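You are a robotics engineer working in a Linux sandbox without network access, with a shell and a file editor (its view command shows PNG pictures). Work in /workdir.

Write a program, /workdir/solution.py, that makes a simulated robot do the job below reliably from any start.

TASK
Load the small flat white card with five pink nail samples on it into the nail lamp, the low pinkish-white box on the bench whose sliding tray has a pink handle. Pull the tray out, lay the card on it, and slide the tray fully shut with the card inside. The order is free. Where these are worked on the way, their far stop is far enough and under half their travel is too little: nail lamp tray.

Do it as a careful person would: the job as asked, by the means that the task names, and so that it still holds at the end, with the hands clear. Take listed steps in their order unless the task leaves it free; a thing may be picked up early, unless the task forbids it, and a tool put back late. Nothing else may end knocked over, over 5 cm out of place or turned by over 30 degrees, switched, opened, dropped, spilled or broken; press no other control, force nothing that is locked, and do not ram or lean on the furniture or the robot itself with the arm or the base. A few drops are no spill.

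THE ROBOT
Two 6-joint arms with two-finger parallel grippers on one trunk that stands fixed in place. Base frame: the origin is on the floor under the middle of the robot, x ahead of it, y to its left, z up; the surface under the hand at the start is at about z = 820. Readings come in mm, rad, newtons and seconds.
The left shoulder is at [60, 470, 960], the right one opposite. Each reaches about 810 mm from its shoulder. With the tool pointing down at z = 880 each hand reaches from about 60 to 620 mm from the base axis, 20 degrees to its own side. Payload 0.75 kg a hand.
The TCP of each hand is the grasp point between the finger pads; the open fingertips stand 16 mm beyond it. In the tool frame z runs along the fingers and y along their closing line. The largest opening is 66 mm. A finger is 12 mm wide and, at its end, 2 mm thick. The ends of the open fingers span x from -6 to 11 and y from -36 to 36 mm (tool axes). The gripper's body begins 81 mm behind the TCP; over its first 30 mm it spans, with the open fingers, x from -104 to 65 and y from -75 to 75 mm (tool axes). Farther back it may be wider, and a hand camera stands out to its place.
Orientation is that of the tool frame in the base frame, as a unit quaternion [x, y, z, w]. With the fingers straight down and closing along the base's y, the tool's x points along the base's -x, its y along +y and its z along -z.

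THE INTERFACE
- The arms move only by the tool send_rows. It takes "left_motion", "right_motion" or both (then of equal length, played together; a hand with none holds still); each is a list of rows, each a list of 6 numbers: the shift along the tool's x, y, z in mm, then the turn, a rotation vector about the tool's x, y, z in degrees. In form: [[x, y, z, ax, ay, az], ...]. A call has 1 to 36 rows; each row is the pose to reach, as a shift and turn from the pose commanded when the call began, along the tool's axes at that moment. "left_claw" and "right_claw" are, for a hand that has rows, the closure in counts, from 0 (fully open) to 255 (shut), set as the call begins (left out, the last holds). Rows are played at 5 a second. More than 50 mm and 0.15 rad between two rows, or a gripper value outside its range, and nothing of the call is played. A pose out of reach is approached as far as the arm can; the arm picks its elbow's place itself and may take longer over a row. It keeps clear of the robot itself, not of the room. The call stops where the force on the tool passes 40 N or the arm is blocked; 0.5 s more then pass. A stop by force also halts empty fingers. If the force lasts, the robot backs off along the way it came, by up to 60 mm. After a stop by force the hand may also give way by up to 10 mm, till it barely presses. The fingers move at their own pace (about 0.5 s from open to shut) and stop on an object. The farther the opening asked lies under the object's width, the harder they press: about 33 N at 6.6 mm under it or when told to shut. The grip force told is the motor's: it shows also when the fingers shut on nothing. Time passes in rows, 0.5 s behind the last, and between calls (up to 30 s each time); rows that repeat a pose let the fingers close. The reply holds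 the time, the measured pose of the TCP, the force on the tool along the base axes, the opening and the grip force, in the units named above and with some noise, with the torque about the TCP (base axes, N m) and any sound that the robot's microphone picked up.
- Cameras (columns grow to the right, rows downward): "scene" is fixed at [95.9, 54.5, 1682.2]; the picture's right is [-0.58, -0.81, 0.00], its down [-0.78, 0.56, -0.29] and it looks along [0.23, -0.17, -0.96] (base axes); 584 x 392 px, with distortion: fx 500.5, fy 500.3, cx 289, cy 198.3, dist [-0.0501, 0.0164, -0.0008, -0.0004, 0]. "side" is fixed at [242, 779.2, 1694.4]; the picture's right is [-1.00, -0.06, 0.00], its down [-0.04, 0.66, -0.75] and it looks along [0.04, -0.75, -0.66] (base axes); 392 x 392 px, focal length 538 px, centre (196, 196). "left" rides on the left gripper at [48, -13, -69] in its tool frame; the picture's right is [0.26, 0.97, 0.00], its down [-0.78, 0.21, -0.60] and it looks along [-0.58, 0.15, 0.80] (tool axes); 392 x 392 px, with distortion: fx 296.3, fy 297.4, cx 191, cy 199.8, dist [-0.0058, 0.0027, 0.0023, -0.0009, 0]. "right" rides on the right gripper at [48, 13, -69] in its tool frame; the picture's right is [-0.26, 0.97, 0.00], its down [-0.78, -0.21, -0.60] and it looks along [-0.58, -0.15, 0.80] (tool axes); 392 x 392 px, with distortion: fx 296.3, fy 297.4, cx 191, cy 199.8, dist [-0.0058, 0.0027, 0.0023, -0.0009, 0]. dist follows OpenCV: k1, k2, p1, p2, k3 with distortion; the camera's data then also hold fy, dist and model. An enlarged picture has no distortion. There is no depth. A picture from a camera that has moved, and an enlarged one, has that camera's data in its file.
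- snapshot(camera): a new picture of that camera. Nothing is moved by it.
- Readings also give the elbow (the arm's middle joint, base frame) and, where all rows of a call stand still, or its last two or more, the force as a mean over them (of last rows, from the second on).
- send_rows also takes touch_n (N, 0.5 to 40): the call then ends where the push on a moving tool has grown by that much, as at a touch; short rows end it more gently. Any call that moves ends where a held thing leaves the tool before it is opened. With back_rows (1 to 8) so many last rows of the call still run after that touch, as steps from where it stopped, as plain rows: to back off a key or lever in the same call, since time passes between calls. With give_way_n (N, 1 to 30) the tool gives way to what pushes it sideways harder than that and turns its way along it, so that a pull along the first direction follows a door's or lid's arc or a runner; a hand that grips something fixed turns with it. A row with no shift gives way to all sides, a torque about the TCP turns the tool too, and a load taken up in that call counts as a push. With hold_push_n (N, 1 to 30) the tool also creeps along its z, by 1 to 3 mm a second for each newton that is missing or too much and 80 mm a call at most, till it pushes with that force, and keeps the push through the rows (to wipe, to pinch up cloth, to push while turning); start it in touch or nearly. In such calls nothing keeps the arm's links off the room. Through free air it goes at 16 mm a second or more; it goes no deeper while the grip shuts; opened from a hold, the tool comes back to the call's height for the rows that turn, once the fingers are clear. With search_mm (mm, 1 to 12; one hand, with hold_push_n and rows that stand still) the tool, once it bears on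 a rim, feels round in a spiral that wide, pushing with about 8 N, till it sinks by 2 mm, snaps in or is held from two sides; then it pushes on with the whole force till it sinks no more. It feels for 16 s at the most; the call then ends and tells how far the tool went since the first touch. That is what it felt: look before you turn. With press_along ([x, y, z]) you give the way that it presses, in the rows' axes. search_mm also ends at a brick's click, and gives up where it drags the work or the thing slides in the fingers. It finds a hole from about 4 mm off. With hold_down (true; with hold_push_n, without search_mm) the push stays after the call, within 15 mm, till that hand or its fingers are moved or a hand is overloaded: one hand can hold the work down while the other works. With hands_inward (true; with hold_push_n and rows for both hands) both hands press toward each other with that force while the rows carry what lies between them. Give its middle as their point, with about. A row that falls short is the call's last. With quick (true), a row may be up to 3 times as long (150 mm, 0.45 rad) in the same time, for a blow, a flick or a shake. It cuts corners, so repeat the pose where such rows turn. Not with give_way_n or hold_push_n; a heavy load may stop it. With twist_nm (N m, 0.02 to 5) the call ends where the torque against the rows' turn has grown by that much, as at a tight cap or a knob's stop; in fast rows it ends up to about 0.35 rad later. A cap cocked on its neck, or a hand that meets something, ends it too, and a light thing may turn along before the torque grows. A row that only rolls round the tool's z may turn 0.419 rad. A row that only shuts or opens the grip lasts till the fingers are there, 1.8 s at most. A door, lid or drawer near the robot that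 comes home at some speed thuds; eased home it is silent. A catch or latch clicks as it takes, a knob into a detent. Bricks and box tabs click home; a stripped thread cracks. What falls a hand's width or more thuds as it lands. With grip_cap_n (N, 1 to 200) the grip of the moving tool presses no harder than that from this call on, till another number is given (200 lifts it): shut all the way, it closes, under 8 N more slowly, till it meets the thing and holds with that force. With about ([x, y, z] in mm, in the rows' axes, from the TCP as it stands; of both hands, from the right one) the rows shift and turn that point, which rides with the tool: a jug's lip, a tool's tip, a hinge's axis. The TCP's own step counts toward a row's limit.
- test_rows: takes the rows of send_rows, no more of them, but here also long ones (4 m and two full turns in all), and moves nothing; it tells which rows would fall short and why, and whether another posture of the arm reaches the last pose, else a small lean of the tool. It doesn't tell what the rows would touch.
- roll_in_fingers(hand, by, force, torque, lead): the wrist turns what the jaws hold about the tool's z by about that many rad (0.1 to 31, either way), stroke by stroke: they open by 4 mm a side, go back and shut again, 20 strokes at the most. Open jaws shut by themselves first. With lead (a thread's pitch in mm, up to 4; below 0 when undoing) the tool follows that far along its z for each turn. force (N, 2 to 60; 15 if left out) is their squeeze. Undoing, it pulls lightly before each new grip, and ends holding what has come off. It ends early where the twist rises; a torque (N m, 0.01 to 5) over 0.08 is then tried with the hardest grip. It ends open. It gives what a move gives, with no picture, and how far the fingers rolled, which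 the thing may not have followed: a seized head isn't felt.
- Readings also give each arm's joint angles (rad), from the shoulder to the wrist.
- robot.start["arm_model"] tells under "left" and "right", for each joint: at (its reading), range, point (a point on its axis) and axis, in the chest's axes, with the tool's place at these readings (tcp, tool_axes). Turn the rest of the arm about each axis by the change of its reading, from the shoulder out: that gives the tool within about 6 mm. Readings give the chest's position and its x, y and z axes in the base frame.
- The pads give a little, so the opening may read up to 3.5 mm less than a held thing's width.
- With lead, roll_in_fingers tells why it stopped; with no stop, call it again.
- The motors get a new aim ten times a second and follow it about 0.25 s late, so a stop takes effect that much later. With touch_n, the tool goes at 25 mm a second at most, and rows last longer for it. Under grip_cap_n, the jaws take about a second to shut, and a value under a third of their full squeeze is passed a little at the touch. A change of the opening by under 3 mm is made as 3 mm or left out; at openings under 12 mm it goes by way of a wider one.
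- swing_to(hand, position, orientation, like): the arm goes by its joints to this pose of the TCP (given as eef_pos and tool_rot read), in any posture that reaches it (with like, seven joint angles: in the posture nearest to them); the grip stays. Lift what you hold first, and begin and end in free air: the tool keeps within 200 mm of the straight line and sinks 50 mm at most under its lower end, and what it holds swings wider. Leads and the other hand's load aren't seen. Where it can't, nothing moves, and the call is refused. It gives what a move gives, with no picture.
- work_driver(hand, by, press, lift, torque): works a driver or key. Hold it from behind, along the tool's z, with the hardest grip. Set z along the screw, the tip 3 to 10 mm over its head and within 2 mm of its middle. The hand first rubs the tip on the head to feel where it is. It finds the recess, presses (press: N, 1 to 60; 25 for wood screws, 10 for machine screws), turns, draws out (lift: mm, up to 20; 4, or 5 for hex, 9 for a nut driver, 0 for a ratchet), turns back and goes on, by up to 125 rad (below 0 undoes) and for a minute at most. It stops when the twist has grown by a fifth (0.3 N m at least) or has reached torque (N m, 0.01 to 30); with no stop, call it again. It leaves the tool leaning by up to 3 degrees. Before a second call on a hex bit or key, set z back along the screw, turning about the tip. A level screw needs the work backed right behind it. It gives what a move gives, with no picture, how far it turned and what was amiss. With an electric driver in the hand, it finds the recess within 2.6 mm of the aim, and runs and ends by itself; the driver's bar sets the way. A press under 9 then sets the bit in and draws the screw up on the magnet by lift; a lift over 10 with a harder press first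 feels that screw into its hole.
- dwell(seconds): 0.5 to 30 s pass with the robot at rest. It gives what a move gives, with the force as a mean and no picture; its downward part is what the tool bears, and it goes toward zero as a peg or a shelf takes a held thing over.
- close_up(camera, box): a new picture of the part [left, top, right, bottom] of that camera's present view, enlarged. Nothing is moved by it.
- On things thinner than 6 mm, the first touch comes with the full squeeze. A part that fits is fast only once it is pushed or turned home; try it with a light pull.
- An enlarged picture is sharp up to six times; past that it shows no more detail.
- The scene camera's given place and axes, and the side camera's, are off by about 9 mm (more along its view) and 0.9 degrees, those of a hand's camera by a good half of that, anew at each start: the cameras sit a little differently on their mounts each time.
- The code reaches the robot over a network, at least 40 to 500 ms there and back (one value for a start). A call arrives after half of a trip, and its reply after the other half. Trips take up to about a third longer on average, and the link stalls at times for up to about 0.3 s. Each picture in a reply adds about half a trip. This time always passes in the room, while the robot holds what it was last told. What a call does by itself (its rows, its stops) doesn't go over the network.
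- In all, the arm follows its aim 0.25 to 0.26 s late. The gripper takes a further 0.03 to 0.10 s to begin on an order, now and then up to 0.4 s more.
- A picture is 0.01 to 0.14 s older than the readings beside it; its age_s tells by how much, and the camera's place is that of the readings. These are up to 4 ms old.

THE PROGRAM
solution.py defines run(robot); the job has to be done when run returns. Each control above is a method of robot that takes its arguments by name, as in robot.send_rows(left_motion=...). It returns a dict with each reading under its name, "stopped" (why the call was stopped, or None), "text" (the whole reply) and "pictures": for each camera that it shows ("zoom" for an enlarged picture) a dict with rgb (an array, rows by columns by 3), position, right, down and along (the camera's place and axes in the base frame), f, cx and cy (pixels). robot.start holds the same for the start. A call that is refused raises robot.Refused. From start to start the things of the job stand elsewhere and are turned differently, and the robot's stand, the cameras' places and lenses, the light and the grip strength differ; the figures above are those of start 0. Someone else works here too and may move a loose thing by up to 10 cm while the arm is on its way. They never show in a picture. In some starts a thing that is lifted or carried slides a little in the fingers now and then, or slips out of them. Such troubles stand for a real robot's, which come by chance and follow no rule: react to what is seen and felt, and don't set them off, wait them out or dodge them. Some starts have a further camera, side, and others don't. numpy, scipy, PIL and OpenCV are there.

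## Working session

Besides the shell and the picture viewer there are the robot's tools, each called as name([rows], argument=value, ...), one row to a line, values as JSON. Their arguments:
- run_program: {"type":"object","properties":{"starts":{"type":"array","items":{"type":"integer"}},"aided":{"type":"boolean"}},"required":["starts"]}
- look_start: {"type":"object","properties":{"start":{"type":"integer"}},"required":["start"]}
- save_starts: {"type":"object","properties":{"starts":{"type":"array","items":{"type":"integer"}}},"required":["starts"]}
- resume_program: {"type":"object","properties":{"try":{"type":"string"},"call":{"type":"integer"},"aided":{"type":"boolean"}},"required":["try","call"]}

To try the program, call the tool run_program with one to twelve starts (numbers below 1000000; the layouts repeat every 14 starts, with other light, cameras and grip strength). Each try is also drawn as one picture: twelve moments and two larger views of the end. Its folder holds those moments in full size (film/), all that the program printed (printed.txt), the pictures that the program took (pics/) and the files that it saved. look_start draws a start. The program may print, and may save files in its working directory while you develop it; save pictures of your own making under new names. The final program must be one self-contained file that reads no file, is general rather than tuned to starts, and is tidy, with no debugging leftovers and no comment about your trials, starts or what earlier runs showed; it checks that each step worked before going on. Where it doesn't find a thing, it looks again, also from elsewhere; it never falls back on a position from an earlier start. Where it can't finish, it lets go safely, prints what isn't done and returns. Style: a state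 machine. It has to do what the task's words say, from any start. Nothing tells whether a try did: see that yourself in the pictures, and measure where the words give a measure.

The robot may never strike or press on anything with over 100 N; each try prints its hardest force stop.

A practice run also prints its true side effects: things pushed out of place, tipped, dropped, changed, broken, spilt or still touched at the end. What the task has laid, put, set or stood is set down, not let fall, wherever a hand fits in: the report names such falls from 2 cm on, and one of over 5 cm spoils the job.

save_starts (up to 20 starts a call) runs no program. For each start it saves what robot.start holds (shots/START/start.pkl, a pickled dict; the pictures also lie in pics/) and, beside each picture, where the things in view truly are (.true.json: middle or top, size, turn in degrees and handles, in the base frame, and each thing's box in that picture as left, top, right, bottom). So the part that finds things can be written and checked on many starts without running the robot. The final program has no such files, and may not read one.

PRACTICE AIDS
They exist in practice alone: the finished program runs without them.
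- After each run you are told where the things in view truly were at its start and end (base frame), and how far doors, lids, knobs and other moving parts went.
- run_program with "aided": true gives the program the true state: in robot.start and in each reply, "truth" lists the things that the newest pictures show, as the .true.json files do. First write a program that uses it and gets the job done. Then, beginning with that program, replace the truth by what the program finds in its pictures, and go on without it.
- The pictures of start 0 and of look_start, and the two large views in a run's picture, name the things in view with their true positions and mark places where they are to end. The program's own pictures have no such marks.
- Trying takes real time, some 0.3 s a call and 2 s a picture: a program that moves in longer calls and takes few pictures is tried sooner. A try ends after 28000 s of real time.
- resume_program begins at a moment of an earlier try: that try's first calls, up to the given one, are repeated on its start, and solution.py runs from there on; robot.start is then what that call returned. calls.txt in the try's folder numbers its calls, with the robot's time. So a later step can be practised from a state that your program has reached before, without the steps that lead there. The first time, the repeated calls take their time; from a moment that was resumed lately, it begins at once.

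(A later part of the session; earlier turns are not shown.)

run_program(starts=[4212,4213])

```text
start 4212: the program ran to its end; ended at 236 s after 141 calls; force stops 0; side effects: none; picture: runs/020_start4212/film.png
truly, at the start (base frame, mm): nail lamp tray middle [551.0, 50.0, 831.0], slid to 0.0 (shut 0.0, open 115.0); nail sample card middle [441.0, -218.0, 823.0], turned 92.0 degrees; squeegee middle [360.0, 260.0, 832.0], turned 90.0 degrees; nail lamp start button middle [535.0, 0.0, 909.0], slid to -0.0 (shut 0.0, open 2.0); nail lamp middle [570.0, 50.0, 864.0], turned -90.0 degrees; folded glasses middle [550.0, 230.0, 841.0], turned -82.0 degrees; glass cleaner spray middle [430.0, 425.0, 955.0], turned -30.0 degrees; battery tester minus spring middle [545.0, -345.0, 829.0], slid to -0.0 (shut 0.0, open 3.0)
truly, at the end (base frame, mm): nail lamp tray middle [554.0, 52.0, 831.0], slid to 0.0 (shut 0.0, open 115.0); nail sample card middle [553.0, 42.0, 835.0], turned 29.0 degrees; nail lamp bed top [558.0, 52.0, 832.0], turned -91.0 degrees; squeegee middle [360.0, 260.0, 832.0], turned 90.0 degrees; gel brush middle [360.0, -750.0, 825.0], turned 90.0 degrees; electric toothbrush button middle [605.0, -550.0, 920.0], slid to -0.0 (shut 0.0, open 2.0); battery tester middle [545.0, -407.0, 829.0], turned -90.0 degrees; nail gel pot middle [360.0, -850.0, 830.0], turned 90.0 degrees
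truly, parts that move: nail lamp tray slides from 0 (shut) to 115 (open) mm: 0 at the start, 0 to 113.9 on the way, 0 at the end; nail lamp start button slides from 0 (shut) to 2 (open) mm: -0 at the start, -0 to -0 on the way, -0 at the end; battery tester minus spring slides from 0 (shut) to 3 (open) mm: -0 at the start, -0 to -0 on the way, -0 at the end; wax warmer dial turns from 0 (shut) to 160 (open) degrees: 0 at the start, 0 to 0 on the way, 0 at the end; wax warmer lid turns from 0 (shut) to 100 (open) degrees: -0 at the start, -0 to -0 on the way, -0 at the end; ultrasonic cleaner start button slides from 0 (shut) to 2 (open) mm: -0 at the start, -0 to -0 on the way, -0 at the end; glass cleaner spray trigger turns from 0 (shut) to 20 (open) degrees: -0 at the start, -0 to -0 on the way, -0 at the end; electric toothbrush button slides from 0 (shut) to 2 (open) mm: -0 at the start, -0 to -0 on the way, -0 at the end
Done: the card is in the lamp and the tray is shut.

start 4213: the program ran to its end; ended at 274 s after 143 calls; force stops 0; side effects: none; picture: runs/020_start4213/film.png
truly, at the start (base frame, mm): nail lamp tray middle [601.0, 0.0, 831.0], slid to 0.0 (shut 0.0, open 115.0); nail sample card middle [538.0, -304.0, 823.0], turned -117.0 degrees; glass cleaner spray trigger middle [448.0, 393.0, 1045.0], turned to -0.0 degrees (shut 0.0, open 20.0); nail lamp start button middle [585.0, -50.0, 909.0], slid to -0.0 (shut 0.0, open 2.0); glass cleaner spray middle [480.0, 375.0, 955.0], turned -30.0 degrees; wax tablet middle [670.0, -270.0, 829.0], turned -90.0 degrees; wax tablet middle [670.0, -330.0, 829.0], turned -90.0 degrees; battery tester middle [595.0, -457.0, 829.0], turned -90.0 degrees; nail lamp middle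 [620.0, 0.0, 864.0], turned -90.0 degrees; battery tester test button middle [595.0, -514.0, 839.0], slid to -0.0 (shut 0.0, open 2.0); rechargeable battery middle [680.0, -410.0, 845.0], turned -90.0 degrees; rechargeable battery middle [680.0, -445.0, 845.0], turned -90.0 degrees; wax warmer dial middle [753.0, -260.0, 860.0], turned to 0.0 degrees (shut 0.0, open 160.0); rechargeable battery middle [680.0, -480.0, 845.0], turned -90.0 degrees; tap aerator middle [600.0, 330.0, 827.0], turned -90.0 degrees
truly, at the end (base frame, mm): nail lamp tray middle [606.0, -2.0, 831.0], slid to 0.0 (shut 0.0, open 115.0); nail sample card middle [608.0, -7.0, 835.0], turned -156.0 degrees; nail lamp bed top [610.0, -2.0, 832.0], turned -90.0 degrees; glass cleaner spray trigger middle [448.0, 393.0, 1045.0], turned to -0.0 degrees (shut 0.0, open 20.0); glass cleaner spray middle [480.0, 375.0, 955.0], turned -30.0 degrees; squeegee middle [410.0, 210.0, 832.0], turned 90.0 degrees; gel brush middle [410.0, -800.0, 825.0], turned 90.0 degrees
truly, parts that move: nail lamp tray slides from 0 (shut) to 115 (open) mm: 0 at the start, 0 to 113.3 on the way, 0 at the end; glass cleaner spray trigger turns from 0 (shut) to 20 (open) degrees: -0 at the start, -0 to -0 on the way, -0 at the end; nail lamp start button slides from 0 (shut) to 2 (open) mm: -0 at the start, -0 to -0 on the way, -0 at the end; battery tester test button slides from 0 (shut) to 2 (open) mm: -0 at the start, -0 to -0 on the way, -0 at the end; wax warmer dial turns from 0 (shut) to 160 (open) degrees: 0 at the start, 0 to 0 on the way, 0 at the end; wax warmer lid turns from 0 (shut) to 100 (open) degrees: -0 at the start, -0 to -0 on the way, -0 at the end; ultrasonic cleaner start button slides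 from 0 (shut) to 2 (open) mm: -0 at the start, -0 to -0 on the way, -0 at the end; battery tester minus spring slides from 0 (shut) to 3 (open) mm: -0 at the start, -0 to -0 on the way, -0 at the end
Done: the card is in the lamp and the tray is shut.
```

View /workdir/runs/020_start4212/film.png

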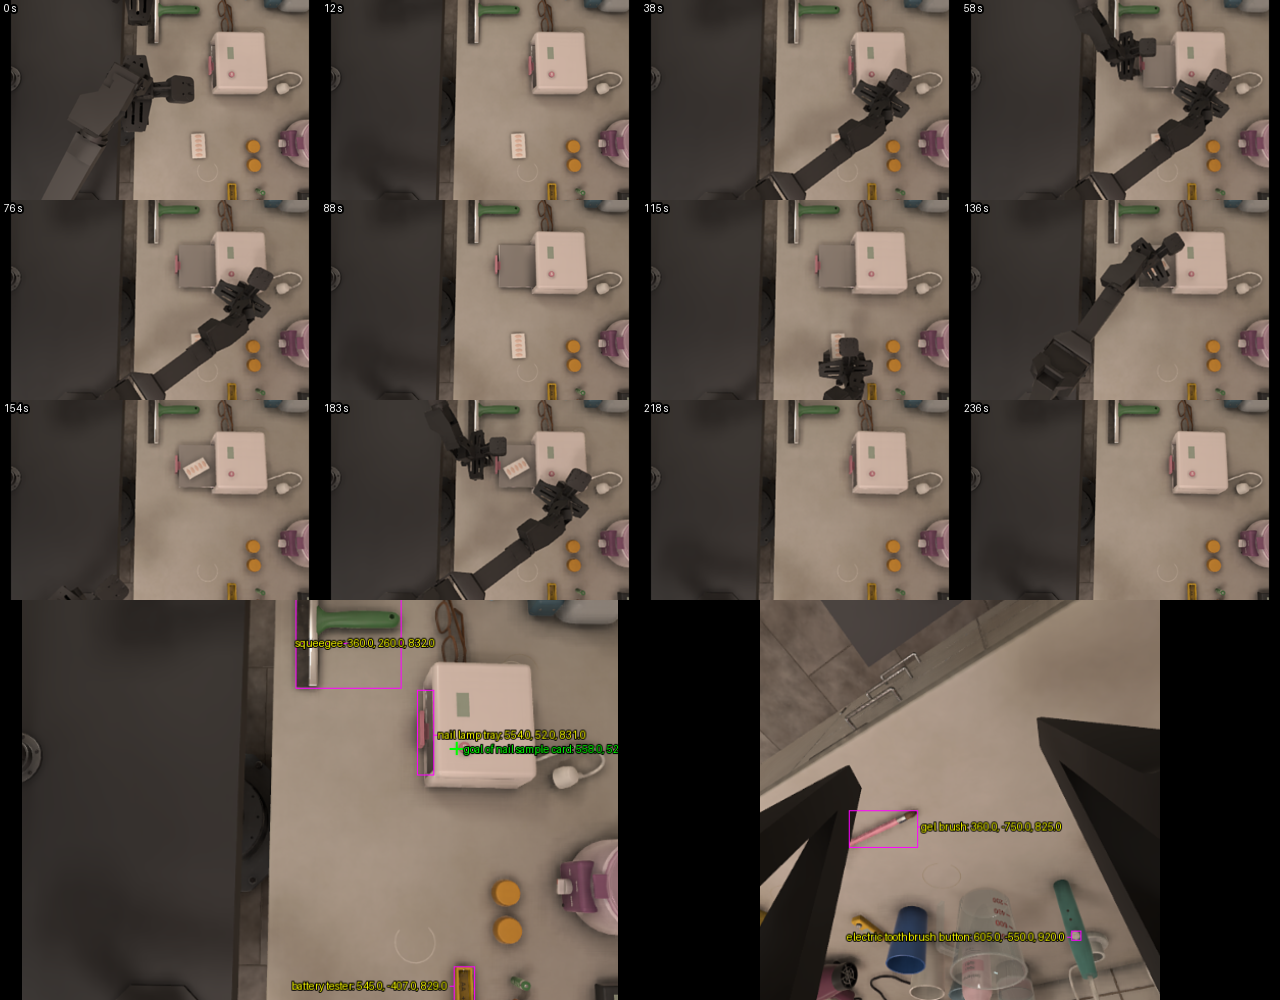

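View /workdir/runs/020_start4213/film.png

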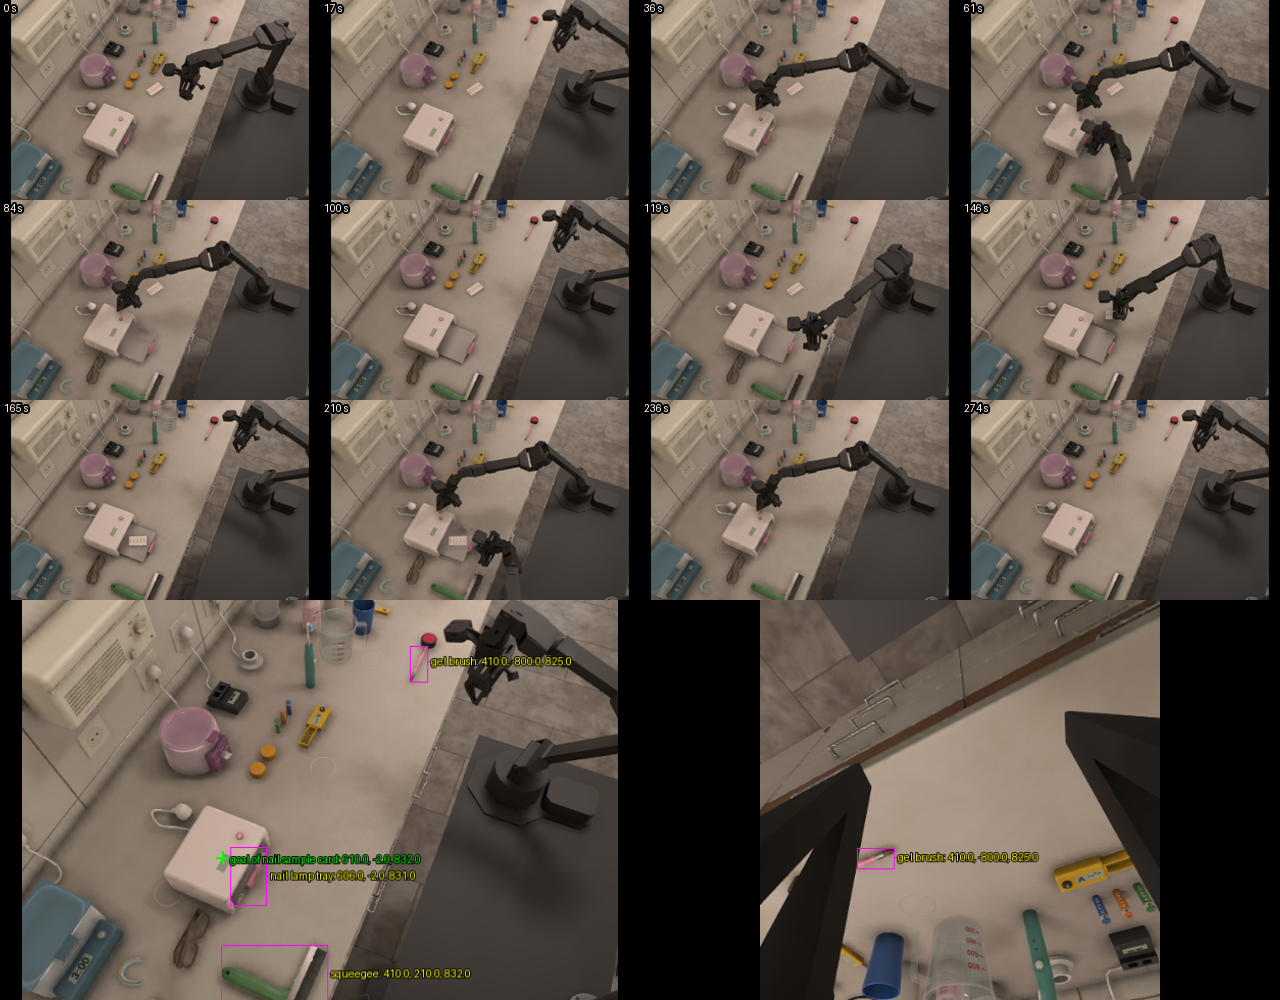

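```bash
cd /workdir; for d in runs/*start42[01][0-9]; do echo "== $d"; cat $d/printed.txt; done; echo; grep -nE "#|\"\"\"" solution.py | grep -iE "start [0-9]|trial|earlier run|layout|debug|TODO"; md5sum solution.py
```

```text
== runs/019_start4200
Done: the card is in the lamp and the tray is shut.
== runs/019_start4201
Done: the card is in the lamp and the tray is shut.
== runs/019_start4202
Done: the card is in the lamp and the tray is shut.
== runs/019_start4203
Done: the card is in the lamp and the tray is shut.
== runs/019_start4204
Done: the card is in the lamp and the tray is shut.
== runs/019_start4205
push_tray: the card is no longer seen in its place
Done: the card is in the lamp and the tray is shut.
== runs/019_start4206
push_tray: the card is no longer seen in its place
Done: the card is in the lamp and the tray is shut.
== runs/019_start4207
push_tray: the card is no longer seen in its place
Done: the card is in the lamp and the tray is shut.
== runs/019_start4208
push_tray: the card is no longer seen in its place
Done: the card is in the lamp and the tray is shut.
== runs/019_start4209
Done: the card is in the lamp and the tray is shut.
== runs/019_start4210
Done: the card is in the lamp and the tray is shut.
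== runs/019_start4211
approach_card: the card has been moved
Done: the card is in the lamp and the tray is shut.
== runs/020_start4212
Done: the card is in the lamp and the tray is shut.
== runs/020_start4213
Done: the card is in the lamp and the tray is shut.

790:        """The layout and the sighting of the card as one camera has them, each None if it isn't seen.
802:        """The first layout that was seen and, placed in it, the first card."""
813:        """The layout and the card's pose, each None if it isn't found."""
965:        touch = layout.plan_steadying(arm)[1]  # now that the true reach is known
1041:        self.move = layout.plan_carry([arm], self.card, layout.bed_spot)[1]  # now that the true reach is known
9e0c65c66341d842f95d66802db9db0c  solution.py
```

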